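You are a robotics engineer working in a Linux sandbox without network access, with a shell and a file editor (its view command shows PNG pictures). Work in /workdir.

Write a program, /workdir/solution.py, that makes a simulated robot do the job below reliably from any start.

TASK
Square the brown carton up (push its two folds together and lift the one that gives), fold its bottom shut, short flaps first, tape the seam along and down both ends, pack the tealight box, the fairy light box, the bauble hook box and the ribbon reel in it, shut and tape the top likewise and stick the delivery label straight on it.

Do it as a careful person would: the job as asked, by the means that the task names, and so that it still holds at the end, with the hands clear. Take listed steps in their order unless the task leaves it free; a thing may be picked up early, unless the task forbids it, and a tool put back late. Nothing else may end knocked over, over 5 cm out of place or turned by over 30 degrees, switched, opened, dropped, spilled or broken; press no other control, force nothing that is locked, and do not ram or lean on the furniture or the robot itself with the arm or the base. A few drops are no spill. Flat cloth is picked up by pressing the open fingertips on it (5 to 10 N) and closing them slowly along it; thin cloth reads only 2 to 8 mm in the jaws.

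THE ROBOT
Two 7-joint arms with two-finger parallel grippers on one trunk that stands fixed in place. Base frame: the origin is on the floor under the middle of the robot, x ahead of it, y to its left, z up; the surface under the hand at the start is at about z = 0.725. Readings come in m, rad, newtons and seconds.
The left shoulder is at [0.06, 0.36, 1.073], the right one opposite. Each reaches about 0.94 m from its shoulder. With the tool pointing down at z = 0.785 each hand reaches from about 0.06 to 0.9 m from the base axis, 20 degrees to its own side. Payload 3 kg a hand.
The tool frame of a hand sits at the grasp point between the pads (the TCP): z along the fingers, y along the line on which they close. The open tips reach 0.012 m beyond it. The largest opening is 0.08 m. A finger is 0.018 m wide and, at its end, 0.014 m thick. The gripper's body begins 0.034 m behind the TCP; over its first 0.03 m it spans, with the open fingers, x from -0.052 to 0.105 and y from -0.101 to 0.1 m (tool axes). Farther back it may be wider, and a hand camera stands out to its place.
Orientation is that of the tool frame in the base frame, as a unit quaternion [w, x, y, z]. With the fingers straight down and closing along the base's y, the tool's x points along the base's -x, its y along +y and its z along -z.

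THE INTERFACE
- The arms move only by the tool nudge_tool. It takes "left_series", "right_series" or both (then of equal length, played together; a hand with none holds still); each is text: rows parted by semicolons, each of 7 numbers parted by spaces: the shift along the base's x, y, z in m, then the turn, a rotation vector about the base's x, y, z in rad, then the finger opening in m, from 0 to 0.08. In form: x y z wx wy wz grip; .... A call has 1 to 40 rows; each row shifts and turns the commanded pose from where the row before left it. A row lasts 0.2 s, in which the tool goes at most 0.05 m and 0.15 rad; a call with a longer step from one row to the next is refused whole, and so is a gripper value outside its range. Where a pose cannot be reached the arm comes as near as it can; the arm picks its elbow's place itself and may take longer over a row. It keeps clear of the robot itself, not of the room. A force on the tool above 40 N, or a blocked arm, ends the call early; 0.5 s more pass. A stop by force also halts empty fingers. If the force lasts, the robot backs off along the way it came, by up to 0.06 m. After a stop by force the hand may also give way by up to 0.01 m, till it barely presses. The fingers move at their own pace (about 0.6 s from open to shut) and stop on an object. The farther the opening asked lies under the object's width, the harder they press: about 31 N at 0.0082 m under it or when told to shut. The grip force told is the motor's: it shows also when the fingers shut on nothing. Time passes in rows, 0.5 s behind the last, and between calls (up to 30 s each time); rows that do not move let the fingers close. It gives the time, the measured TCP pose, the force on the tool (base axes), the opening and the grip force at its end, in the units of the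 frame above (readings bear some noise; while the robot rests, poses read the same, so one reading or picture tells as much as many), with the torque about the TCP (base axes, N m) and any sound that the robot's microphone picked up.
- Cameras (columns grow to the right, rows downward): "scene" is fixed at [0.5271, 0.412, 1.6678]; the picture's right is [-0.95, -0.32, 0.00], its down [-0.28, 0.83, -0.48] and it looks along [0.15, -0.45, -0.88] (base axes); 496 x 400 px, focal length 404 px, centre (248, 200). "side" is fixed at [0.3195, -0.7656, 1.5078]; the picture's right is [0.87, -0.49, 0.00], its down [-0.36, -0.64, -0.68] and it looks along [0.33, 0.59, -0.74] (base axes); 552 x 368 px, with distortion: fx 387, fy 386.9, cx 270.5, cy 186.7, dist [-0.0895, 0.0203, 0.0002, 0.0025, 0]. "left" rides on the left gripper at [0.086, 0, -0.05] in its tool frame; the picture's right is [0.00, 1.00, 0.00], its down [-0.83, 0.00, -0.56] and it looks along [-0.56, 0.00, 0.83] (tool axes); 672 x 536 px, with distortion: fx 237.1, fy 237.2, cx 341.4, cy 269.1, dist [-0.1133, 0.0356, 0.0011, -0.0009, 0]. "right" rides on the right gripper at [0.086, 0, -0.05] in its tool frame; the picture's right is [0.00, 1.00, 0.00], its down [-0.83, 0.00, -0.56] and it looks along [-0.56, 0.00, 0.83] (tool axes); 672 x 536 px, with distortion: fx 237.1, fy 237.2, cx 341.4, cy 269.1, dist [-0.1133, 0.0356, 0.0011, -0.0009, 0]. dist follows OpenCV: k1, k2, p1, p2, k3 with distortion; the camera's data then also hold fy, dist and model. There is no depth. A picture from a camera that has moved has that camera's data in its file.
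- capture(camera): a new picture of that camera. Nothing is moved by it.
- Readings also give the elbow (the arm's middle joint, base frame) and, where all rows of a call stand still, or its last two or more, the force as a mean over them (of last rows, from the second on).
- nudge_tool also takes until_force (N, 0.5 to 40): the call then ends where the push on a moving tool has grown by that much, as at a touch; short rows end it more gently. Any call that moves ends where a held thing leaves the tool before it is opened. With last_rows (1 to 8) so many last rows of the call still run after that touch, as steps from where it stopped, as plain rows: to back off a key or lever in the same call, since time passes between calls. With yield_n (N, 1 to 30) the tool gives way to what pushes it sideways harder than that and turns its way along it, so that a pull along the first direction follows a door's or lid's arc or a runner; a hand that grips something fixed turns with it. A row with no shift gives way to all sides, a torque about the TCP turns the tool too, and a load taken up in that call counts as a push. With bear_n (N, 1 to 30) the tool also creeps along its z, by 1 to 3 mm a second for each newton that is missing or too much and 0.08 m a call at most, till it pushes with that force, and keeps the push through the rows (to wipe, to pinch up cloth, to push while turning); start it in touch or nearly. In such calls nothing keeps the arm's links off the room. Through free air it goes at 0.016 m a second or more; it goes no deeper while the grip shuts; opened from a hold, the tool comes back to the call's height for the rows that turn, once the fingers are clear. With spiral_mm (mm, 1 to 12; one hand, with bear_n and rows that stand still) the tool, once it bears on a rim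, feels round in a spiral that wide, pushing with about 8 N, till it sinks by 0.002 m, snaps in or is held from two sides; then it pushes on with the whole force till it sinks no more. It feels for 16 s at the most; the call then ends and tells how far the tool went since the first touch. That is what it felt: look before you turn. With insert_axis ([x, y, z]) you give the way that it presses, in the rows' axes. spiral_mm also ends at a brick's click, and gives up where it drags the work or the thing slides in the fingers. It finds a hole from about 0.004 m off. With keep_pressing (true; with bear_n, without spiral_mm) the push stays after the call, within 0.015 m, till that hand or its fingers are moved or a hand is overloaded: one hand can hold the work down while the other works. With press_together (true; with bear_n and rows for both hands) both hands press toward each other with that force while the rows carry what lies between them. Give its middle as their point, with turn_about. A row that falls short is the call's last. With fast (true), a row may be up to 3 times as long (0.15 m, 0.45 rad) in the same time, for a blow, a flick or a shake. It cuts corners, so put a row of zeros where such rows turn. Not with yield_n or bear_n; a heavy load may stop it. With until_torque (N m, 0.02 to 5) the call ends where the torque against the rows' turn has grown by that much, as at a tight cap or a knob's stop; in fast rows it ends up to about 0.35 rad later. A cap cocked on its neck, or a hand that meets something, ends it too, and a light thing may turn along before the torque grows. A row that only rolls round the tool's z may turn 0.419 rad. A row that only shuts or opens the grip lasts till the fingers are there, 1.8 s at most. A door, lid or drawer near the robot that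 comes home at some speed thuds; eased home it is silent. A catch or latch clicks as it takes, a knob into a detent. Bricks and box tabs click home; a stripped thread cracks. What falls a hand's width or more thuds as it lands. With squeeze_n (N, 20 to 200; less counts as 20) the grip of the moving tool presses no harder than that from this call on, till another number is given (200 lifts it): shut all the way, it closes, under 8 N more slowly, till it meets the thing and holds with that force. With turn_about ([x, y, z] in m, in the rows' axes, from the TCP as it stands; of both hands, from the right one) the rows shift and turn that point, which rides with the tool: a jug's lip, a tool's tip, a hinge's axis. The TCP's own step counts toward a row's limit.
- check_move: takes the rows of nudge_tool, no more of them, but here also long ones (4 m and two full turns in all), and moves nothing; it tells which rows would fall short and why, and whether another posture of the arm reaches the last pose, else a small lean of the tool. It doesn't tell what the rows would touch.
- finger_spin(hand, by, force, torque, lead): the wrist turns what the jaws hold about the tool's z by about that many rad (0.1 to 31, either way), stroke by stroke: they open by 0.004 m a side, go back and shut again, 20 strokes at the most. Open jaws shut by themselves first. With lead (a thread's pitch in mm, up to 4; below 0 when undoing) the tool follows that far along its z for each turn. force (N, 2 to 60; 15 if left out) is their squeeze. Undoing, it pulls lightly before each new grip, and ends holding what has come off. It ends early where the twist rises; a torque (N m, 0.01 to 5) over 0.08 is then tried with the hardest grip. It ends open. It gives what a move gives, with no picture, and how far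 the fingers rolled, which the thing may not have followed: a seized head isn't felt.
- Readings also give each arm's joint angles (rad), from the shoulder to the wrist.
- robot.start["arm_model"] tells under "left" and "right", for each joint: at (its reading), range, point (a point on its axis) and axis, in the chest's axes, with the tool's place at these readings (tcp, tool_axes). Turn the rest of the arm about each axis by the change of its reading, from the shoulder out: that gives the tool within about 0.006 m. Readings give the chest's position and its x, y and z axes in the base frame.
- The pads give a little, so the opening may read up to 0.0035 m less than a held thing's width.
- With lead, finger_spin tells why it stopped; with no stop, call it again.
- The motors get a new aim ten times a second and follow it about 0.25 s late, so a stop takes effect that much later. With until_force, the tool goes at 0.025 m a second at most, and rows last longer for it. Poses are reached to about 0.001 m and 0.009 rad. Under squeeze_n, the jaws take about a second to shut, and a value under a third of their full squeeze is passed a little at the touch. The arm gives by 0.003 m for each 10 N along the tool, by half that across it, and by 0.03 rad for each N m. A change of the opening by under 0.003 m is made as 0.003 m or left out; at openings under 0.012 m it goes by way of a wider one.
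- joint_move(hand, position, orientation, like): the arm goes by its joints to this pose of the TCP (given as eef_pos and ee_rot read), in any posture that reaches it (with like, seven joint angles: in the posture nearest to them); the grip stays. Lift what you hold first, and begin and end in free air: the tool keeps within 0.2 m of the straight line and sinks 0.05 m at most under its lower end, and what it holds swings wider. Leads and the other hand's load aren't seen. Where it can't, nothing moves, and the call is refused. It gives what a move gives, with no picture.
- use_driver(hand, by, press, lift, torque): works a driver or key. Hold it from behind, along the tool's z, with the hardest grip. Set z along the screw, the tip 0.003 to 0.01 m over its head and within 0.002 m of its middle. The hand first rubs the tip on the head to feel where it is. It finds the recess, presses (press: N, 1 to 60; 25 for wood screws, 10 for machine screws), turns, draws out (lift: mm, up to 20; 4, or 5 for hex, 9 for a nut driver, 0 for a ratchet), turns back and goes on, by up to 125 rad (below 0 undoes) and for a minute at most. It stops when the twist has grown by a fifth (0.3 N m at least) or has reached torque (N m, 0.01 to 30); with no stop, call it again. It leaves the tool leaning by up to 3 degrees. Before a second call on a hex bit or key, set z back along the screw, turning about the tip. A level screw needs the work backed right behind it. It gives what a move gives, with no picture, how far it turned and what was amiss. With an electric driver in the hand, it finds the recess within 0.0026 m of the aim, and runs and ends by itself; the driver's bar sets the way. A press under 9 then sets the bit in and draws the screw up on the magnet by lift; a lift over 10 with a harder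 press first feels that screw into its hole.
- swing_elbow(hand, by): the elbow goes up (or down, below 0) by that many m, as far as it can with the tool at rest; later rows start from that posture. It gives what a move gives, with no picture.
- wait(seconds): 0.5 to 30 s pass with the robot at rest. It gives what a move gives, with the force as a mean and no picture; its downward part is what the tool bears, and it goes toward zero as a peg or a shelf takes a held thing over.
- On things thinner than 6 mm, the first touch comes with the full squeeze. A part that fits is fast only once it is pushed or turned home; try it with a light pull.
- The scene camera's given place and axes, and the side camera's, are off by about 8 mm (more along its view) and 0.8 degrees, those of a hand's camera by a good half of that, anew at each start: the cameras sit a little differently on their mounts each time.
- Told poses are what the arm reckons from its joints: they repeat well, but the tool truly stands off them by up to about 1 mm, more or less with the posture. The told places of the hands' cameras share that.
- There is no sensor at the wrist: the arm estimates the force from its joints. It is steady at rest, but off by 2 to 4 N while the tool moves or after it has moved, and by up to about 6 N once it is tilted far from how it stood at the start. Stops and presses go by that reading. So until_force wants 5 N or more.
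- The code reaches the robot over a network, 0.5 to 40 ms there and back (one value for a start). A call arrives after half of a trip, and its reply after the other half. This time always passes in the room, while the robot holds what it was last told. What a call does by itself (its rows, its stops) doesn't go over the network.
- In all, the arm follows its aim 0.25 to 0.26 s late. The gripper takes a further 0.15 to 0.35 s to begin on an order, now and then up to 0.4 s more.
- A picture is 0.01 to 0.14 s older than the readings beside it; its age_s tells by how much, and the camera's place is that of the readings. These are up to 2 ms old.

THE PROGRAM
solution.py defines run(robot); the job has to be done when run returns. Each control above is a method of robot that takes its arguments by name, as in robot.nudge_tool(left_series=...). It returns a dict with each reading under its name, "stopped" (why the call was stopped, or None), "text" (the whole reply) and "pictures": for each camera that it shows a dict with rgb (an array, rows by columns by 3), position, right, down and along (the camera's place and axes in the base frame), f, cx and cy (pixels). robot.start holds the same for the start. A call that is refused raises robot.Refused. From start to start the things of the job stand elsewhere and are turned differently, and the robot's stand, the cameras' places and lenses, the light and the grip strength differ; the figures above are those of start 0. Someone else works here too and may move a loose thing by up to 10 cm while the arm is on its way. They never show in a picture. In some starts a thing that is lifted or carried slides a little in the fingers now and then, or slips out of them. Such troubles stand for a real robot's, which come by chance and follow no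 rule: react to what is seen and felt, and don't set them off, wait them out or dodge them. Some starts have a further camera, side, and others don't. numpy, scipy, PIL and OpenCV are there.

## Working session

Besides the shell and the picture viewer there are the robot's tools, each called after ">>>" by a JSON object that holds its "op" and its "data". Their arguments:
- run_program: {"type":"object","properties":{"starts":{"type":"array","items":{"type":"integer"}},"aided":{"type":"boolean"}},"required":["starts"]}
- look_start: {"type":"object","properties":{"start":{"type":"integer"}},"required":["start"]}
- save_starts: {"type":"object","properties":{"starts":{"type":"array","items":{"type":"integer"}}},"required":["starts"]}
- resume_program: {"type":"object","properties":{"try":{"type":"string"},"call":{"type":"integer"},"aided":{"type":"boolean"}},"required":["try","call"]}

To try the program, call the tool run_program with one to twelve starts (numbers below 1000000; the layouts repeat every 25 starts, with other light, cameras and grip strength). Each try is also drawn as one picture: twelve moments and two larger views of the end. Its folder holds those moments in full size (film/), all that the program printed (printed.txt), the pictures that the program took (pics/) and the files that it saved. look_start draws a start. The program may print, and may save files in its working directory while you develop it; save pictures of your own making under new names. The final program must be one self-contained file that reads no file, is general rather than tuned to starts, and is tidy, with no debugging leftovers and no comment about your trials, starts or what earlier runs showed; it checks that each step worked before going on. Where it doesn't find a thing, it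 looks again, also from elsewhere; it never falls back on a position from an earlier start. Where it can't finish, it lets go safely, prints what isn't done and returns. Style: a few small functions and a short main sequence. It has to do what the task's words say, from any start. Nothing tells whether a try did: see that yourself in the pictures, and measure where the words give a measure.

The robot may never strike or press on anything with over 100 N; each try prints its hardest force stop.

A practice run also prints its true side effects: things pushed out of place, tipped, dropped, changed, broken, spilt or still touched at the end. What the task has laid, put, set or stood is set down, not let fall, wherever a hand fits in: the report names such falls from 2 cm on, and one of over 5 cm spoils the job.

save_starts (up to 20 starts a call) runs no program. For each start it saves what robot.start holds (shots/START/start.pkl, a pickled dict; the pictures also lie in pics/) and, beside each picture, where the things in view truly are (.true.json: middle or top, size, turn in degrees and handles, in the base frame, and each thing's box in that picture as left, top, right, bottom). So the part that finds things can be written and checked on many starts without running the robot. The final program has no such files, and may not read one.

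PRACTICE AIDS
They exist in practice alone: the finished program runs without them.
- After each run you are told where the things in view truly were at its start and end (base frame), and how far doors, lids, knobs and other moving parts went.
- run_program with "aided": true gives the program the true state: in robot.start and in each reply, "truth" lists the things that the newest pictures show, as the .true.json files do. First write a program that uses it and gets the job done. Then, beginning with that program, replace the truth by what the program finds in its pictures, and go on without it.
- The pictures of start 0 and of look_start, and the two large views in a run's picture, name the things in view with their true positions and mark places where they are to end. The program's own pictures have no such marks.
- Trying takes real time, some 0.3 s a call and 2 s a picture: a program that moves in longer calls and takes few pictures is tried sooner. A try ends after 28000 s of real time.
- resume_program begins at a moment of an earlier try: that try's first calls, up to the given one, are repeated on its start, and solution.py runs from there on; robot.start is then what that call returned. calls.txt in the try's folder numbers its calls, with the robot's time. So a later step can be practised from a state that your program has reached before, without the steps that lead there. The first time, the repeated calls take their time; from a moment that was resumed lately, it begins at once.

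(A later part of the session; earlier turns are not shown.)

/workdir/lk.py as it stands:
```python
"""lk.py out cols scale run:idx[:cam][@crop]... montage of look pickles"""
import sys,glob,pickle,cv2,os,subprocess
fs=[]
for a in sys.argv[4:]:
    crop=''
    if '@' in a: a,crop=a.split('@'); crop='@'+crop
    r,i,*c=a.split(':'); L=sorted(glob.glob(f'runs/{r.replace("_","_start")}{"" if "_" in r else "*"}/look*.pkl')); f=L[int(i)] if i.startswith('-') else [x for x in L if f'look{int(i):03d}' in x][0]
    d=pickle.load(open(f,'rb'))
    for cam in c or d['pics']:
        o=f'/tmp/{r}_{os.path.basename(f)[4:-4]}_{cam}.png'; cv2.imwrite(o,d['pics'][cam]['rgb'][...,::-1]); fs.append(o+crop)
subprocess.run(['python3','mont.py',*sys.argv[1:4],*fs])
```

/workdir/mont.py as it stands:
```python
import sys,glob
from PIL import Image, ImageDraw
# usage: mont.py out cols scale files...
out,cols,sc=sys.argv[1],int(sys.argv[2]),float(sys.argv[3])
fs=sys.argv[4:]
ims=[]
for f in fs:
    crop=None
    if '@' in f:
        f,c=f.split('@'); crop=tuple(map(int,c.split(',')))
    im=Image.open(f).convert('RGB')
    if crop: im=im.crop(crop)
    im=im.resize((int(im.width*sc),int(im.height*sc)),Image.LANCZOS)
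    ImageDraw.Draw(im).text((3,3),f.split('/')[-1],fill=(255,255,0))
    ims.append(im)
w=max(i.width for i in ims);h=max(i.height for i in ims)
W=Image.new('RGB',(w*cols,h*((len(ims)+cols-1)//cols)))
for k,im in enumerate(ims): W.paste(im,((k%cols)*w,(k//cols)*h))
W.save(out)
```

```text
truly, at the start (base frame, m): brown carton middle [0.701, -0.07, 0.727], turned -90.0 degrees; tealight box middle [0.601, 0.147, 0.743], turned -17.0 degrees; brown carton inside top [0.656, -0.07, 0.803], turned -90.0 degrees; fairy light box middle [0.682, 0.303, 0.745], turned -131.0 degrees; bauble hook box middle [0.743, 0.112, 0.737], turned 51.0 degrees; ribbon reel middle [0.895, 0.112, 0.74], turned 29.0 degrees; delivery label middle [0.801, -0.595, 0.8], turned -90.0 degrees; brown carton back bottom flap middle [0.612, -0.22, 0.736], turned to 0.0 degrees (shut 90.0, open 0.0); brown carton back wall middle [0.701, -0.22, 0.736], turned to 178.0 degrees (shut 90.0, open 0.0); red tape gun middle [0.725, -0.433, 0.754], turned 5.0 degrees; brown carton back top flap middle [0.79, -0.22, 0.736], turned to 0.0 degrees (shut 90.0, open 0.0); brown carton front bottom flap middle [0.612, -0.07, 0.727], turned to 0.0 degrees (shut 90.0, open 0.0); brown carton left bottom flap middle [0.616, -0.035, 0.733], turned to 0.0 degrees (shut 90.0, open 0.0); brown carton left wall middle [0.701, -0.035, 0.733], turned to 2.0 degrees (shut 90.0, open 0.0); brown carton front top flap middle [0.79, -0.07, 0.727], turned to 0.0 degrees (shut 90.0, open 0.0); brown carton left top flap middle [0.786, -0.035, 0.733], turned to 0.0 degrees (shut 90.0, open 0.0)
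truly, at the end (base frame, m): brown carton middle [0.641, -0.062, 0.777], turned -6.0 degrees; tealight box middle [0.661, -0.142, 0.749], turned 79.0 degrees; brown carton inside top [0.632, -0.139, 0.733], turned -6.0 degrees; fairy light box middle [0.6, -0.139, 0.752], turned 89.0 degrees; bauble hook box middle [0.638, -0.104, 0.781], turned 84.0 degrees; ribbon reel middle [0.631, -0.176, 0.784], turned 112.0 degrees; delivery label middle [0.618, -0.105, 0.83], turned -97.0 degrees; red tape gun middle [0.729, -0.436, 0.754], turned 1.0 degrees; label feeder middle [0.827, -0.595, 0.762], turned -90.0 degrees; brown carton back top flap middle [0.628, -0.177, 0.828], turned to 90.0 degrees (shut 90.0, open 0.0); brown carton back wall middle [0.624, -0.215, 0.777], turned to 90.2 degrees (shut 90.0, open 0.0); brown carton right top flap middle [0.706, -0.147, 0.824], turned to 89.9 degrees (shut 90.0, open 0.0); wooden gift tray middle [0.706, 0.69, 0.74], turned -90.0 degrees; brown carton left top flap middle [0.559, -0.131, 0.824], turned to 89.9 degrees (shut 90.0, open 0.0)
truly, parts that move: brown carton back bottom flap turns from 90 (shut) to 0 (open) degrees: 0 at the start, -99.2 to 90.3 on the way, 90 at the end; brown carton back wall turns from 90 (shut) to 0 (open) degrees: 178 at the start, 45 to 178 on the way, 90.2 at the end; brown carton back top flap turns from 90 (shut) to 0 (open) degrees: 0 at the start, -99 to 90.3 on the way, 90 at the end; brown carton front bottom flap turns from 90 (shut) to 0 (open) degrees: 0 at the start, -98 to 90.3 on the way, 90 at the end; brown carton left bottom flap turns from 90 (shut) to 0 (open) degrees: 0 at the start, 0 to 104.7 on the way, 89.7 at the end; brown carton left wall turns from 90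 (shut) to 0 (open) degrees: 2 at the start, 2 to 135 on the way, 89.8 at the end; brown carton front top flap turns from 90 (shut) to 0 (open) degrees: 0 at the start, -98.3 to 90.3 on the way, 90.2 at the end; brown carton left top flap turns from 90 (shut) to 0 (open) degrees: 0 at the start, -83.8 to 102.8 on the way, 89.9 at the end
Trouble: the bauble hook box is not where it was

start 187: the program ran to its end; ended at 728 s after 461 calls; force stops 0; side effects: none; picture: runs/076_start187/film.png
truly, at the start (base frame, m): brown carton middle [0.659, -0.015, 0.727], turned -83.0 degrees; tealight box middle [0.611, 0.287, 0.743], turned -156.0 degrees; brown carton inside top [0.615, -0.021, 0.803], turned -83.0 degrees; fairy light box middle [0.831, 0.151, 0.745], turned -121.0 degrees; bauble hook box middle [0.858, -0.053, 0.737], turned -133.0 degrees; ribbon reel middle [0.763, 0.268, 0.74], turned -65.0 degrees; delivery label middle [0.752, -0.592, 0.8], turned -97.0 degrees; brown carton back bottom flap middle [0.588, -0.175, 0.736], turned to 0.0 degrees (shut 90.0, open 0.0); brown carton right bottom flap middle [0.596, -0.209, 0.729], turned to -0.0 degrees (shut 90.0, open 0.0); brown carton back wall middle [0.676, -0.164, 0.736], turned to 178.0 degrees (shut 90.0, open 0.0); brown carton left wall middle [0.655, 0.019, 0.733], turned to 2.0 degrees (shut 90.0, open 0.0); brown carton left top flap middle [0.739, 0.029, 0.733], turned to 0.0 degrees (shut 90.0, open 0.0); brown carton left bottom flap middle [0.571, 0.01, 0.733], turned to 0.0 degrees (shut 90.0, open 0.0); brown carton front bottom flap middle [0.571, -0.026, 0.727], turned to 0.0 degrees (shut 90.0, open 0.0); brown carton back top flap middle [0.765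, -0.154, 0.736], turned to 0.0 degrees (shut 90.0, open 0.0); brown carton front top flap middle [0.747, -0.005, 0.727], turned to 0.0 degrees (shut 90.0, open 0.0)
truly, at the end (base frame, m): brown carton middle [0.669, 0.117, 0.851], turned 173.0 degrees; tealight box middle [0.611, 0.287, 0.743], turned -156.0 degrees; brown carton inside top [0.66, 0.04, 0.896], turned 173.0 degrees; fairy light box middle [0.618, 0.181, 0.745], turned 168.0 degrees; bauble hook box middle [0.721, 0.179, 0.737], turned 171.0 degrees; ribbon reel middle [0.763, 0.268, 0.74], turned -65.0 degrees; delivery label middle [0.752, -0.592, 0.8], turned -97.0 degrees; label feeder middle [0.778, -0.595, 0.762], turned -97.0 degrees; brown carton front bottom flap middle [0.665, 0.088, 0.928], turned to 48.2 degrees (shut 90.0, open 0.0); brown carton right bottom flap middle [0.587, 0.049, 0.9], turned to 86.8 degrees (shut 90.0, open 0.0); brown carton front top flap middle [0.669, 0.116, 0.763], turned to 0.4 degrees (shut 90.0, open 0.0); brown carton left bottom flap middle [0.733, 0.032, 0.9], turned to 86.8 degrees (shut 90.0, open 0.0); brown carton right wall middle [0.549, 0.053, 0.851], turned to 89.9 degrees (shut 90.0, open 0.0); wooden gift tray middle [0.706, 0.69, 0.74], turned -90.0 degrees; brown carton back bottom flap middle [0.654, -0.008, 0.928], turned to 48.2 degrees (shut 90.0, open 0.0)
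truly, parts that move: brown carton back bottom flap turns from 90 (shut) to 0 (open) degrees: 0 at the start, -100 to 90.3 on the way, 48.2 at the end; brown carton right bottom flap turns from 90 (shut) to 0 (open) degrees: -0 at the start, -0 to 104.1 on the way, 86.8 at the end; brown carton back wall turns from 90 (shut) to 0 (open) degrees: 178 at the start, 45 to 178 on the way, 90.1 at the end; brown carton left wall turns from 90 (shut) to 0 (open) degrees: 2 at the start, 2 to 135 on the way, 89.9 at the end; brown carton left top flap turns from 90 (shut) to 0 (open) degrees: 0 at the start, 0 to 0 on the way, 0 at the end; brown carton left bottom flap turns from 90 (shut) to 0 (open) degrees: 0 at the start, 0 to 104.3 on the way, 86.8 at the end; brown carton front bottom flap turns from 90 (shut) to 0 (open) degrees: 0 at the start, -99.5 to 90.3 on the way, 48.2 at the end; brown carton back top flap turns from 90 (shut) to 0 (open) degrees: 0 at the start, 0 to 3.2 on the way, 1.1 at the end
Trouble: a thing has slipped from the hand
Trouble: the tape gun cannot be reached
Trouble: the tape gun cannot be reached
Trouble: the tape gun cannot be reached
Trouble: the tape gun cannot be reached
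Trouble: the tape gun cannot be reached
Trouble: the tape gun cannot be reached
Trouble: the tape gun cannot be reached
Trouble: the tape gun cannot be reached
Trouble: the tape gun cannot be reached
Not done tape the bottom

start 188: the program ran to its end; ended at 858 s after 441 calls; force stops 0; side effects: none; picture: runs/076_start188/film.png
truly, at the start (base frame, m): brown carton middle [0.694, -0.109, 0.727], turned -83.0 degrees; tealight box middle [0.687, 0.232, 0.743], turned 125.0 degrees; brown carton inside top [0.65, -0.115, 0.803], turned -83.0 degrees; fairy light box middle [0.91, 0.271, 0.745], turned -13.0 degrees; bauble hook box middle [0.677, 0.098, 0.737], turned 146.0 degrees; ribbon reel middle [0.841, 0.064, 0.74], turned -133.0 degrees; delivery label middle [0.876, -0.604, 0.8], turned -108.0 degrees; brown carton left wall middle [0.69, -0.075, 0.733], turned to 2.0 degrees (shut 90.0, open 0.0); brown carton back bottom flap middle [0.624, -0.269, 0.736], turned to 0.0 degrees (shut 90.0, open 0.0); brown carton left top flap middle [0.774, -0.064, 0.733], turned to 0.0 degrees (shut 90.0, open 0.0); brown carton front bottom flap middle [0.606, -0.12, 0.727], turned to 0.0 degrees (shut 90.0, open 0.0); brown carton left bottom flap middle [0.606, -0.085, 0.733], turned to 0.0 degrees (shut 90.0, open 0.0); brown carton right bottom flap middle [0.633, -0.303, 0.729], turned to -0.0 degrees (shut 90.0, open 0.0); brown carton front top flap middle [0.782, -0.099, 0.727], turned to 0.0 degrees (shut 90.0, open 0.0); brown carton back wall middle [0.713, -0.258, 0.736], turned to 178.0 degrees (shut 90.0, open 0.0); brown carton right wall middle [0.717, -0.293, 0.729], turned to 2.0 degrees (shut 90.0, open 0.0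)
truly, at the end (base frame, m): brown carton middle [0.651, -0.06, 0.777], turned -8.0 degrees; tealight box middle [0.67, -0.14, 0.749], turned -102.0 degrees; brown carton inside top [0.64, -0.136, 0.733], turned -8.0 degrees; fairy light box middle [0.61, -0.135, 0.752], turned 87.0 degrees; bauble hook box middle [0.646, -0.099, 0.781], turned -97.0 degrees; ribbon reel middle [0.64, -0.17, 0.784], turned -51.0 degrees; delivery label middle [0.627, -0.105, 0.83], turned -98.0 degrees; red tape gun middle [0.764, -0.437, 0.754], turned 3.0 degrees; brown carton back top flap middle [0.638, -0.175, 0.828], turned to 90.1 degrees (shut 90.0, open 0.0); brown carton back wall middle [0.633, -0.213, 0.777], turned to 91.2 degrees (shut 90.0, open 0.0); label feeder middle [0.901, -0.612, 0.762], turned -108.0 degrees; brown carton right top flap middle [0.715, -0.147, 0.824], turned to 89.9 degrees (shut 90.0, open 0.0); wooden gift tray middle [0.756, 0.69, 0.74], turned -90.0 degrees; brown carton left top flap middle [0.569, -0.125, 0.824], turned to 89.9 degrees (shut 90.0, open 0.0)
truly, parts that move: brown carton left wall turns from 90 (shut) to 0 (open) degrees: 2 at the start, 2 to 135 on the way, 88.8 at the end; brown carton back bottom flap turns from 90 (shut) to 0 (open) degrees: 0 at the start, -99 to 90.3 on the way, 90 at the end; brown carton left top flap turns from 90 (shut) to 0 (open) degrees: 0 at the start, -84.6 to 102.4 on the way, 89.9 at the end; brown carton front bottom flap turns from 90 (shut) to 0 (open) degrees: 0 at the start, -99.2 to 90.3 on the way, 90 at the end; brown carton left bottom flap turns from 90 (shut) to 0 (open) degrees: 0 at the start, 0 to 104.9 on the way, 89.7 at the end; brown carton right bottom flap turns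 from 90 (shut) to 0 (open) degrees: -0 at the start, -0 to 104.2 on the way, 89.7 at the end; brown carton front top flap turns from 90 (shut) to 0 (open) degrees: 0 at the start, -99.9 to 90.3 on the way, 90.2 at the end; brown carton back wall turns from 90 (shut) to 0 (open) degrees: 178 at the start, 45 to 178 on the way, 91.2 at the end
```

```bash
cd /workdir; grep -A42 "== 4 tape the bottom" runs/076_start187/log.txt | cut -c1-200; echo; grep -B4 -A2 "Trouble" runs/076_start182/log.txt | cut -c1-220 | head -40; grep -h pinned runs/076*/log.txt | grep "\] \[" ; grep -h -A1 "pinned.*\] \[" runs/076*/log.txt | grep sight
```

```text
== 4 tape the bottom call 117 t=274.7
   sight carton 1 1.64 [ 0.6444 -0.1382 -6.6706] [ 1. 89. 89. 49. 47.]
   pressed [-0.1  2.7 18.9]
   sight tape gun 1 1.74 [ 0.7661 -0.3963  9.4562] 
   sight tape gun 1 1.66 [ 0.7648 -0.3958  9.7562] 
   at gun [-0.2  0.1  3.3] (array([-0.7, -0.5,  1. ]), array([-0.7, -1.8,  0.2]))
   gun 0.0221 19.7 (array([-0.8, -0.3,  0.4]), array([-0.8, -0.8,  0.8]))
Trouble: a thing has slipped from the hand
   ['attempt:1855', 'tape:1326', 'run_tape:1279', 'roll:1266', 'move:179', 'require:33'] 301.3
   untangle right [-0.888, 0.195, 0.693, 1.902, -0.145, 1.089, -0.136]
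   sight carton 8 1.53 [ 0.6397 -0.1385 -6.637 ] [ 0. 89. 89. 51. 49.]
   sight carton 8 0.98 [ 0.6985 -0.1449 -6.7413] [-0.  0.  0.  0.  0.]
   sight carton 8 1.08 [ 0.6284 -0.1171 -5.894 ] [11.  0.  0.  0.  0.]
   sight carton 8 1.51 [ 0.6399 -0.1386 -6.5644] [ 0. 89. 89. 51. 49.]
   sight tape gun 8 0.52 [  1.0354  -0.2198 -74.8195] 
   sight tape gun 8 1.33 [  0.965   -0.2402 -85.2874] 
   sight tape gun 8 0.5 [  0.945   -0.254  130.8179] 
   sight tape gun 8 0.48 [   0.9514   -0.2081 -105.7596] 
   sight tape gun 8 0.44 [  0.9406  -0.2509 119.9629] 
   sight tape gun 8 0.48 [ 0.9138 -0.244  91.9615] 
   sight tape gun 8 0.32 [ 0.9115 -0.2423 74.8008] 
   sight tape gun 8 0.36 [ 0.9448 -0.2551 96.9162] 
   sight tape gun 8 0.43 [ 0.9232 -0.2403 68.9109] 
   sight tape gun 8 1.33 [  0.965   -0.2402 -85.2874] 
   sight label 8 1.86 [ 0.7516 -0.5898 -6.9282] 
   sight tealight box 8 1.79 [ 0.6113  0.2862 24.0482] 
   sight fairy light box 8 1.68 [  0.619    0.18   -12.2806] 
   sight ribbon reel 8 1.57 [ 0.7632  0.2673 -0.5   ] 
   sight bauble hook box 8 1.89 [ 0.7214  0.1787 -8.7373] 
   sight carton 2 1.45 [ 0.6406 -0.1381 -6.5868] [ 0. 89. 89. 50. 48.]
   slide [ 0.641 -0.138 -6.587] [ 0.66   0.04  -6.564] [ 1.  11.7  2.4] [-1.5 -8.3 -2.2]
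   sight carton 2 1.54 [ 0.6598  0.0405 -6.8062] [ 0. 89. 89. 52. 51.]
   sight carton 8 1.64 [ 0.6607  0.0405 -6.7749] [ 0. 89. 89. 50. 49.]
   sight carton 8 0.55 [  0.678    0.0204 -67.7465] [-1.  0.  0.  0.  0.]
   sight carton 8 0.75 [  0.6695   0.0459 -13.9791] [11.  0.  0.  0.  0.]
   sight carton 8 1.64 [ 0.6606  0.0406 -6.7718] [ 0. 89. 89. 50. 49.]
   sight tape gun 8 0.67 [   0.9674   -0.2355 -102.5079] 
   sight tape gun 8 1.38 [  0.9646  -0.2402 -84.9685] 
   sight tape gun 8 0.51 [  0.9439  -0.2545 129.3259] 
   sight tape gun 8 0.53 [   0.9487   -0.2076 -107.5494] 
   sight tape gun 8 0.43 [  0.9362  -0.2468 117.1587] 
   sight tape gun 8 0.41 [ 0.9165 -0.2404 92.8841] 
   sight tape gun 8 0.41 [ 0.9374 -0.2427 92.5109] 

   roll [ -0.126  -0.029 -62.      0.004] -5 5 [-0.4  0.8 -1.7] 1.0 0.0232 [-2.   0.8 -2.8] [-0.74 -0.05  1.18  2.96  2.44  1.31 -1.01] heard: rip
   roll [ -0.126  -0.045 -62.      0.004] -5 5 [ 0.   1.9 -1.9] 1.0 0.0232 [-1.9  0.7 -3.5] [-0.79  0.18  1.14  2.92  2.37  1.22 -1.19] heard: rip
   roll [ -0.122  -0.044 -30.      0.001] 0 14 [ 2.2  1.6 -4.8] 0.45 0.0232 [ 1.  -1.4  0.1] [-0.78 -0.15  1.09  2.72  2.04  1.12 -0.03] heard: snap
   roll [ -0.158  -0.044 -30.      0.009] 0 6 [ 3.9  0.  -4.2] 0.45 0.0232 [ 1.7 -0.6  0.1] [-0.7  -0.32  1.08  2.83  2.14  1.22  0.02] 
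Trouble: stopped in row 5 (right hand): the force on the tool passed its limit at 40 N (the readings are from after the stop); the commanded pose is now the measured one
   ['attempt:1855', 'tape:1326', 'run_tape:1295', 'put_gun_back:1234', 'move:182', 'require:33'] 672.5
Trouble: stopped in row 5 (right hand): the force on the tool passed its limit at 40 N (the readings are from after the stop); the commanded pose is now the measured one
   ['attempt:1850', 'withdraw:1841', 'put_gun_back:1234', 'move:182', 'require:33'] 689.5
Trouble: stopped in row 5 (right hand): the force on the tool passed its limit at 40 N (the readings are from after the stop); the commanded pose is now the measured one
   ['attempt:1850', 'withdraw:1841', 'put_gun_back:1234', 'move:182', 'require:33'] 701.5
Trouble: stopped in row 5 (right hand): the force on the tool passed its limit at 40 N (the readings are from after the stop); the commanded pose is now the measured one
   ['attempt:1850', 'withdraw:1841', 'put_gun_back:1234', 'move:182', 'require:33'] 711.2
Trouble: stopped in row 5 (right hand): the force on the tool passed its limit at 40 N (the readings are from after the stop); the commanded pose is now the measured one
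   ['attempt:1850', 'withdraw:1841', 'put_gun_back:1234', 'move:182', 'require:33'] 721.1
Trouble: stopped in row 5 (right hand): the force on the tool passed its limit at 40 N (the readings are from after the stop); the commanded pose is now the measured one
   ['attempt:1850', 'withdraw:1841', 'put_gun_back:1234', 'move:182', 'require:33'] 730.8
Trouble: stopped in row 5 (right hand): the force on the tool passed its limit at 40 N (the readings are from after the stop); the commanded pose is now the measured one
   ['attempt:1850', 'withdraw:1841', 'put_gun_back:1234', 'move:182', 'require:33'] 740.6
   untangle right [-2.162, -0.649, 1.684, 1.862, 0.679, 1.269, -0.677]
   pinned [ 1.7 -0.9  5. ] [-1.4 -5.3  1.1]
   pinned [-1.7  1.4  4.7] [ 2.4 -2.7  2.2]
   pinned [-1.9  3.9  6.9] [ 0.9 -3.1  2.3]
   pinned [-0.9  2.1  4.7] [-1.7 -3.3  1.8]
   pinned [0.1 2.7 4.6] [-0.8 -1.2  0.6]
   pinned [-1.1  3.6  4.8] [ 3.  -2.7  2.4]
   pinned [1.6 2.  5.5] [ 0.  -4.3  0. ]
   pinned [1.1 0.6 6. ] [-5.  -3.5  2.7]
   pinned [0.8 1.1 3.8] [ 0.6 -3.8  1.2]
   pinned [0.5 2.2 3.9] [-0.1 -6.3  0.7]
   pinned [-0.1  2.2  7.6] [-0.3 -1.9  0.2]
   pinned [0.8 2.8 4.4] [-3.9 -2.4  0.6]
   sight carton 2 1.68 [ 0.6456 -0.1473 -6.8822] [12.  0.  0.  0.  0.]
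   sight carton 2 1.8 [ 0.6442 -0.1465 -7.3998] [12.  0.  0.  0.  0.]
   sight carton 2 1.69 [ 0.6488 -0.1493 -6.1623] [13.  0.  0.  0.  0.]
   sight carton 2 1.75 [ 0.6464 -0.1473 -7.1127] [12.  0.  0.  0.  0.]
   sight carton 2 1.82 [ 0.6458 -0.1474 -7.0546] [12.  0.  0.  0.  0.]
   sight carton 2 1.76 [ 0.6455 -0.147  -6.8067] [12.  0.  0.  0.  0.]
   sight carton 2 1.77 [ 0.6459 -0.1462 -6.8751] [13.  0.  0.  0.  0.]
   sight carton 2 1.75 [ 0.6444 -0.1474 -6.8883] [13.  0.  0.  0.  0.]
   sight carton 2 1.75 [ 0.6462 -0.1469 -6.7992] [12.  0.  0.  0.  0.]
   sight carton 2 1.78 [ 0.6447 -0.1473 -7.096 ] [12.  0.  0.  0.  0.]
   sight carton 2 1.77 [ 0.6441 -0.1453 -7.3528] [12.  0.  0.  0.  0.]
   sight carton 2 1.77 [ 0.6451 -0.1471 -7.2361] [13.  0.  0.  0.  0.]
```

View /workdir/runs/076_start187/film.png

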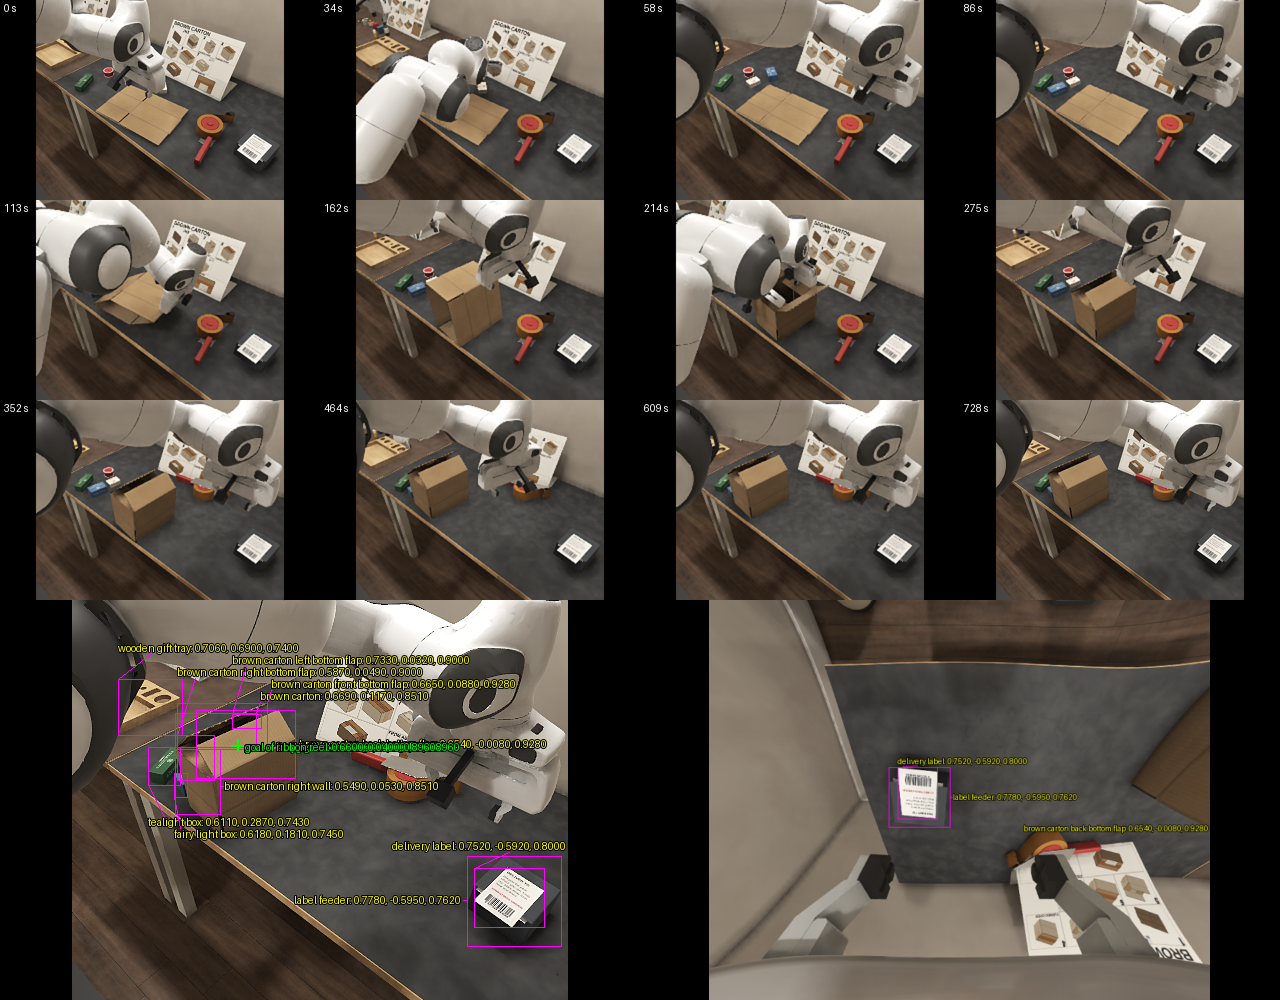

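```bash
cd /workdir; sed -n 60,166p src/2_shapes.py; cat dgun.py | head -50; grep -B22 -m1 "Trouble" runs/076_start182/log.txt | cut -c1-200 | head -22; grep -A16 "untangle right .-2.162" runs/076_start182/log.txt | cut -c1-160
```

```text
    shape = []
    for out, upper in zip(OUTWARD, form[1:]):
        is_long = abs(out[1])
        along = np.cross(Z, out) * (LENGTH if is_long else WIDTH)
        corner = out * (WIDTH if is_long else LENGTH) / 2 - along / 2
        half = HEIGHT / 2 - (0 if is_long else STEP)
        shape.append(slab(corner - half * Z, along, 2 * half * Z, CARD * out))
        for up, angle in ((Z, upper), (-Z, lower)):
            flap, face = up * cos(angle) - out * sin(angle), out * cos(angle) + up * sin(angle)
            shape.append(slab(corner + half * up + CARD / 2 * (out - face), along, FLAP * flap, CARD * face))
    skew = np.array([[cos(shear), 0, 0], [sin(shear), 1, 0], [0, 0, 1]])
    if stance in (BOTTOM_UP, UPRIGHT):
        return [prism @ skew + MIDDLE[stance] * Z for prism in shape]
    return [prism @ (rot(Y, -90) @ skew).T + (TABLE + CARD + LENGTH / 2 * cos(shear)) * Z for prism in shape]


def good_size(name, lie):
    """A box that has fallen over lies on its side, and the reel upside down."""
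    length, width, height = GOODS[name]
    return (length, height, width) if lie and length != width else GOODS[name]


def good_shape(length, width, height):
    if length == width:
        return [drum(0, 0, width / 2, (TABLE, TABLE + height))]
    return [block((-length / 2, length / 2), (-width / 2, width / 2), (TABLE, TABLE + height))]


def in_lie(lie, points):
    """Where points of the gun as it lies hub up are in another lie."""
    turn, height = LIES[lie]
    return (points - HANDLE * Z) @ turn.T + (TABLE + height) * Z


def gun_shape(lie):
    """Its roll, its handle, its roller with the tape that runs there, and the rest of its nose."""
    tape = (TABLE + 0.005, TABLE + 0.053)
    parts = [drum(0, 0, 0.0528, tape), block((-0.1874, -0.0644), (-0.0364, -0.0144), (TABLE + 0.014, TABLE + 0.044)),
             np.array([[(-0.01, -0.052, z), (0.106, -0.072, z), (0.116, -0.06, z), (0.105, -0.048, z)] for z in tape]),
             block((0.07, 0.117), (-0.072, -0.018), (TABLE, TABLE + 0.058))]
    return [in_lie(lie, prism) for prism in parts]


def gun_plate(lie):
    """The outer face of the side plate on which the gun's parts are mounted."""
    corners = [(-0.075, -0.041), (-0.075, 0.014), (0.051, 0.014), (0.103, -0.061), (0.097, -0.069)]
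    return in_lie(lie, np.array([[(x, y, TABLE + 0.001) for x, y in corners]]))


def label_shape():
    return [block((-LABEL[0] / 2, LABEL[0] / 2), (-LABEL[1] / 2, LABEL[1] / 2), (FEEDER - 0.0002, FEEDER))]


def feeder_shape():
    return [*label_shape(), block((-0.035, 0.085), (-0.06, 0.06), (TABLE, FEEDER + 0.002))]


def cloud(shape, spacing=0.012):
    """Points all over the shape's side faces and its two ends."""
    points = []
    for prism in shape:
        axis = prism.mean(axis=1, keepdims=True).repeat(prism.shape[1], axis=1)
        for inner, outer in ((prism[0], prism[1]), (axis[0], prism[0]), (axis[1], prism[1])):
            for a, b, c, d in zip(inner, outer, np.roll(inner, 1, 0), np.roll(outer, 1, 0)):
                u = np.linspace(0, 1, 2 + int(np.linalg.norm(b - a) / spacing))[:, None, None]
                v = np.linspace(0, 1, 2 + int(np.linalg.norm(d - b) / spacing))[None, :, None]
                points.append(((a + u * (b - a)) * (1 - v) + (c + u * (d - c)) * v).reshape(-1, 3))
    return np.unique(np.concatenate(points).round(3), axis=0)


def bounds(shape):
    return [(prism.min(axis=(0, 1)), prism.max(axis=(0, 1))) for prism in shape]


def gap(points, boxes):
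    """The least distance from the points to the boxes; negative where one is inside."""
    beyond = [np.maximum(low - points, points - high) for low, high in np.array(boxes)]
    return min((np.linalg.norm(np.maximum(d, 0), axis=1) + np.minimum(d.max(axis=1), 0)).min() for d in beyond)


def wrist(hand, pose):
    """The middle of the wrist, and the way from there to the shoulder."""
    middle = pose.p - 0.21 * pose.R[:, 2]
    return middle, SHOULDER * (1, SIDE[hand], 1) - middle


def hand_gap(hand, pose, points):
    """How near the hand and the joint behind it come to the points or to the table."""
    middle, back = wrist(hand, pose)
    back -= (back @ pose.R[:, 2]) * pose.R[:, 2]
    joint = np.linalg.norm(points - middle - 0.088 * back / np.linalg.norm(back), axis=1).min() - 0.085
    outer = pose.grip / 2 + 0.014
    fingers = [((-FINGER, -outer, -0.01), (FINGER, outer, TIP)), ((-0.011, -outer - 0.012, -0.034), (0.011, outer + 0.012, -0.01))]
    lowest = pose.p[2] + (np.array(HAND) * pose.R[2]).min(axis=1).sum(axis=1).min()
    return min(gap((points - pose.p) @ pose.R, HAND + fingers), joint, lowest - TABLE - 0.004)


def hand_shape(pose, opening):
    """What the hand's body and fingers hide from a camera."""
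    shape = [block(*zip(*box)) for box in HAND[:2]]
    for side in (1, -1):
        inner = side * opening / 2
        shape.append(block((-0.01, 0.01), (inner, inner + side * 0.016), (-0.012, TIP + 0.001)))
        shape.append(slab(vec(-0.012, inner, -0.006), 0.024 * X, side * 0.018 * Y, vec(0, side * 0.012, -0.034)))
    return [prism @ pose.R.T + pose.p for prism in shape]


"""dry test of the recoveries: dgun.py layout stance thing,lie,x,y,yaw ... (thing = first letters)"""
import sys,time,numpy as np
import dry; from dry import m
np.set_printoptions(suppress=True,precision=3,linewidth=200)
n=int(sys.argv[1]); stance=int(sys.argv[2]); V=m.vec; G='tape gun'
def exp(b):
    m.square_up(b)
    b.stance=stance; m.survey=lambda b:None; start=dict(b.spot)
    dg,tg,sc=m.drag,m.tip_gun_over,m.slide_carton
    def drag(b,name,touch,goal):
        print('  drag',name,touch.hand,m.swing_and_twist(touch.hand,m.placed(b.spot[name],touch.pose).R).round(),b.spot[name],goal); dg(b,name,touch,goal); b.spot[name]=V(*goal[:2],b.spot[name][2])
        if b.lie[name]>3 and goal[0]<0.8: b.lie[name]=2
    def tipo(b):
        r=tg(b); s=b.spot[G]
        if r:
            d=b.arms.goal['right'].p-V(*s[:2],0); d[2]=0; d/=np.linalg.norm(d); up=d@m.rot(m.Z,s[2])@m.LIES[b.lie[G]][0]@m.Z<0
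            b.spot[G]=s+0.085*d; b.lie[G]=0 if up else 1; print('  tip',b.lie[G],b.spot[G])
        return r
    lg=m.lay_gun
    def lay(b): print('  lay',b.lie[G],m.swing_and_twist('right',b.arms.goal['right'].R).round()); lg(b)
    def slide(b,g): print('  slide',g); sc(b,g)
    pl=m.plough
    def plough(b,name):
        r=pl(b,name); print('  plough',r)
        if r: b.spot[name]=b.spot[name].copy(); b.spot[name][1]=max(b.spot[name][1],0.115)
        return r
    m.plough=plough
    m.drag,m.tip_gun_over,m.lay_gun,m.slide_carton=drag,tipo,lay,slide
    for a in sys.argv[3:]:
        k,*c=a.split(','); c=V(*map(float,c)); name=[x for x in m.COLOURS if x.startswith(k)][0]; dry.W[0]=0.022
        b.spot=dict(start); b.spot['carton']=m.WORK.copy(); b.lie=dict.fromkeys(b.lie,0); b.lie[name],b.spot[name]=int(c[0]),c[1:]; t=time.time(); print('CASE',a)
        b.form=V(0,89,89,50,50) if name==G else m.SPLAYED
        if stance==4: [b.spot.pop(k) for k in list(m.GOODS)[:list(m.GOODS).index(name) if name!=G else 4]]
        try: m.tidy_up(b) if name==G else m.put_in(b,name)
        except m.Trouble as e: print('  TROUBLE',e)
        print('  s',round(time.time()-t))
m.JOB[1:]=[('x',exp)]
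dry.go(n,True)
== 13 tape the top call 286 t=598.0
   untangle right [-0.909, 0.202, 0.714, 1.892, -0.145, 1.105, -0.14]
   sight carton 1 1.5 [ 0.6392 -0.1376 -8.3539] [-0. 89. 89. 51. 50.]
   pressed [-2.   4.9 21. ]
   sight tape gun 1 1.81 [ 0.8109 -0.4272 -6.382 ] 
   sight tape gun 1 1.83 [ 0.8099 -0.4269 -6.5765] 
   at gun [-1.  -0.2  5.3] (array([ 0.2, -0.6,  0.6]), array([ 0.2, -0.3, -0.7]))
   gun 0.022 21.0 (array([ 0.1, -0.4, -0.2]), array([ 0.1, -0.4, -1.2]))
   roll [ 0.132 -0.047  4.     0.008] 0 26 [ 5.3  0.5 -4.1] 0.37 0.022 [ 1.1  0.  -0.2] [-0.34  0.94  0.6   1.33  0.92  1.    1.22] 
   roll [ 0.126 -0.046  3.     0.004] 4 6 [ 8.4 -0.6 -4.6] -0.39 0.0224 [ 6.3 -1.8 -0.5] [-0.35  0.92  0.6   1.37  0.93  1.    1.24] heard: rip
   roll [ 0.126 -0.028  3.     0.004] 4 6 [ 5.7 -0.2 -5.2] -0.45 0.0224 [ 5.5 -2.3 -0.9] [-0.36  0.89  0.6   1.37  0.93  1.01  1.26] 
   roll [ 0.126 -0.028  3.     0.004] 5.3 2 [ 6.4 -0.2 -4.4] -0.5 0.0228 [ 6.2 -2.5 -0.5] [-0.35  0.89  0.6   1.36  0.93  1.03  1.28] heard: rip
   roll [ 0.126 -0.01   3.     0.004] 5.3 6 [ 6.5  0.3 -5.9] -0.46 0.0228 [ 5.7 -2.6 -1. ] [-0.36  0.87  0.6   1.36  0.93  1.04  1.31] heard: rip
   roll [ 0.074  0.008 -4.     0.004] 0 29 [4.6 0.4 8.1] 0.4 0.022 [0.9 0.  3.9] [-0.5   0.6   0.71  1.77  1.13  0.9   0.97] heard: rip
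   steady [-6.   2.9 15.4]
   roll [-0.106  0.008 -6.     0.008] 0 25 [6.1 0.2 9.6] 0.27 0.022 [ 3.1 -1.   3.5] [-0.67  0.03  0.86  2.4   1.6   1.04  0.66] heard: rip, rip, rip, rip
   roll [ -0.128  -0.012 -62.      0.004] 0 19 [ 3.7  0.7 -3.3] 0.6 0.022 [-0.3  0.1 -1.1] [-0.6  -0.28  1.13  3.    2.51  1.34 -0.74] 
   roll [ -0.126  -0.013 -62.      0.004] -5 5 [ 0.1  0.5 -2.3] 1.1 0.0232 [-2.1  1.3 -3.3] [-0.65 -0.22  1.15  2.99  2.5   1.36 -0.86] heard: rip
   roll [ -0.126  -0.029 -62.      0.004] -5 5 [-0.4  0.8 -1.7] 1.0 0.0232 [-2.   0.8 -2.8] [-0.74 -0.05  1.18  2.96  2.44  1.31 -1.01] heard: rip
   roll [ -0.126  -0.045 -62.      0.004] -5 5 [ 0.   1.9 -1.9] 1.0 0.0232 [-1.9  0.7 -3.5] [-0.79  0.18  1.14  2.92  2.37  1.22 -1.19] heard: rip
   roll [ -0.122  -0.044 -30.      0.001] 0 14 [ 2.2  1.6 -4.8] 0.45 0.0232 [ 1.  -1.4  0.1] [-0.78 -0.15  1.09  2.72  2.04  1.12 -0.03] heard: snap
   roll [ -0.158  -0.044 -30.      0.009] 0 6 [ 3.9  0.  -4.2] 0.45 0.0232 [ 1.7 -0.6  0.1] [-0.7  -0.32  1.08  2.83  2.14  1.22  0.02] 
   untangle right [-2.162, -0.649, 1.684, 1.862, 0.679, 1.269, -0.677]
   sight carton 8 1.57 [ 0.6404 -0.1389 -8.5122] [-0. 90. 90. 90. 90.]
   sight carton 8 0.65 [ 0.6512 -0.1396 -8.4967] [0. 0. 0. 0. 0.]
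   sight carton 8 1.57 [ 0.6403 -0.1389 -8.5674] [-0. 90. 90. 90. 90.]
   sight tape gun 8 0.75 [   0.5426   -0.6068 -149.519 ] 
   sight tape gun 8 1.18 [ 0.7564 -0.4853 28.8203] 
   sight tape gun 8 0.23 [   1.1199   -0.1763 -157.0666] 
   sight tape gun 8 0.51 [ 0.7467 -0.4893 21.1327] 
   sight tape gun 8 0.17 [  1.1498  -0.2779 -43.3007] 
   sight tape gun 8 0.29 [  0.6191  -0.1289 132.851 ] 
   sight tape gun 8 0.24 [  0.6113  -0.1355 120.5385] 
   sight tape gun 8 0.18 [  0.5999  -0.1307 120.4073] 
   sight tape gun 8 0.27 [  0.6243  -0.1323 120.3173] 
   sight tape gun 8 1.18 [ 0.7564 -0.4853 28.8203] 
   sight label 8 1.83 [ 0.8778 -0.5944  0.0035] 
   sight carton 2 1.72 [ 0.6406 -0.1385 -8.2386] [-0. 90. 90. 90. 90.]
   taped [1. 1. 1.] [80, 80]
```

```bash
cd /workdir; ls runs/076_start182/film; L=$(ls runs/076_start187/look* | sed -n '50,58p'); echo $L; python3 lk.py /tmp/a.png 2 1.0 076_187:55 076_187:53; python3 mont.py /tmp/b.png 2 1.3 runs/076_start182/film/0[89]*
```

```text
00_0s.png
01_34s.png
02_59s.png
03_126s.png
04_179s.png
05_231s.png
06_293s.png
07_363s.png
08_451s.png
09_653s.png
10_810s.png
11_972s.png
runs/076_start187/look050_tidy_up_survey.pkl runs/076_start187/look051_tidy_up_survey.pkl runs/076_start187/look052_tidy_up_survey.pkl runs/076_start187/look053_tidy_up_survey.pkl runs/076_start187/look054_tidy_up_survey.pkl runs/076_start187/look055_tidy_up_survey.pkl runs/076_start187/look056_survey.pkl runs/076_start187/look057_survey.pkl runs/076_start187/look058_survey.pkl
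```

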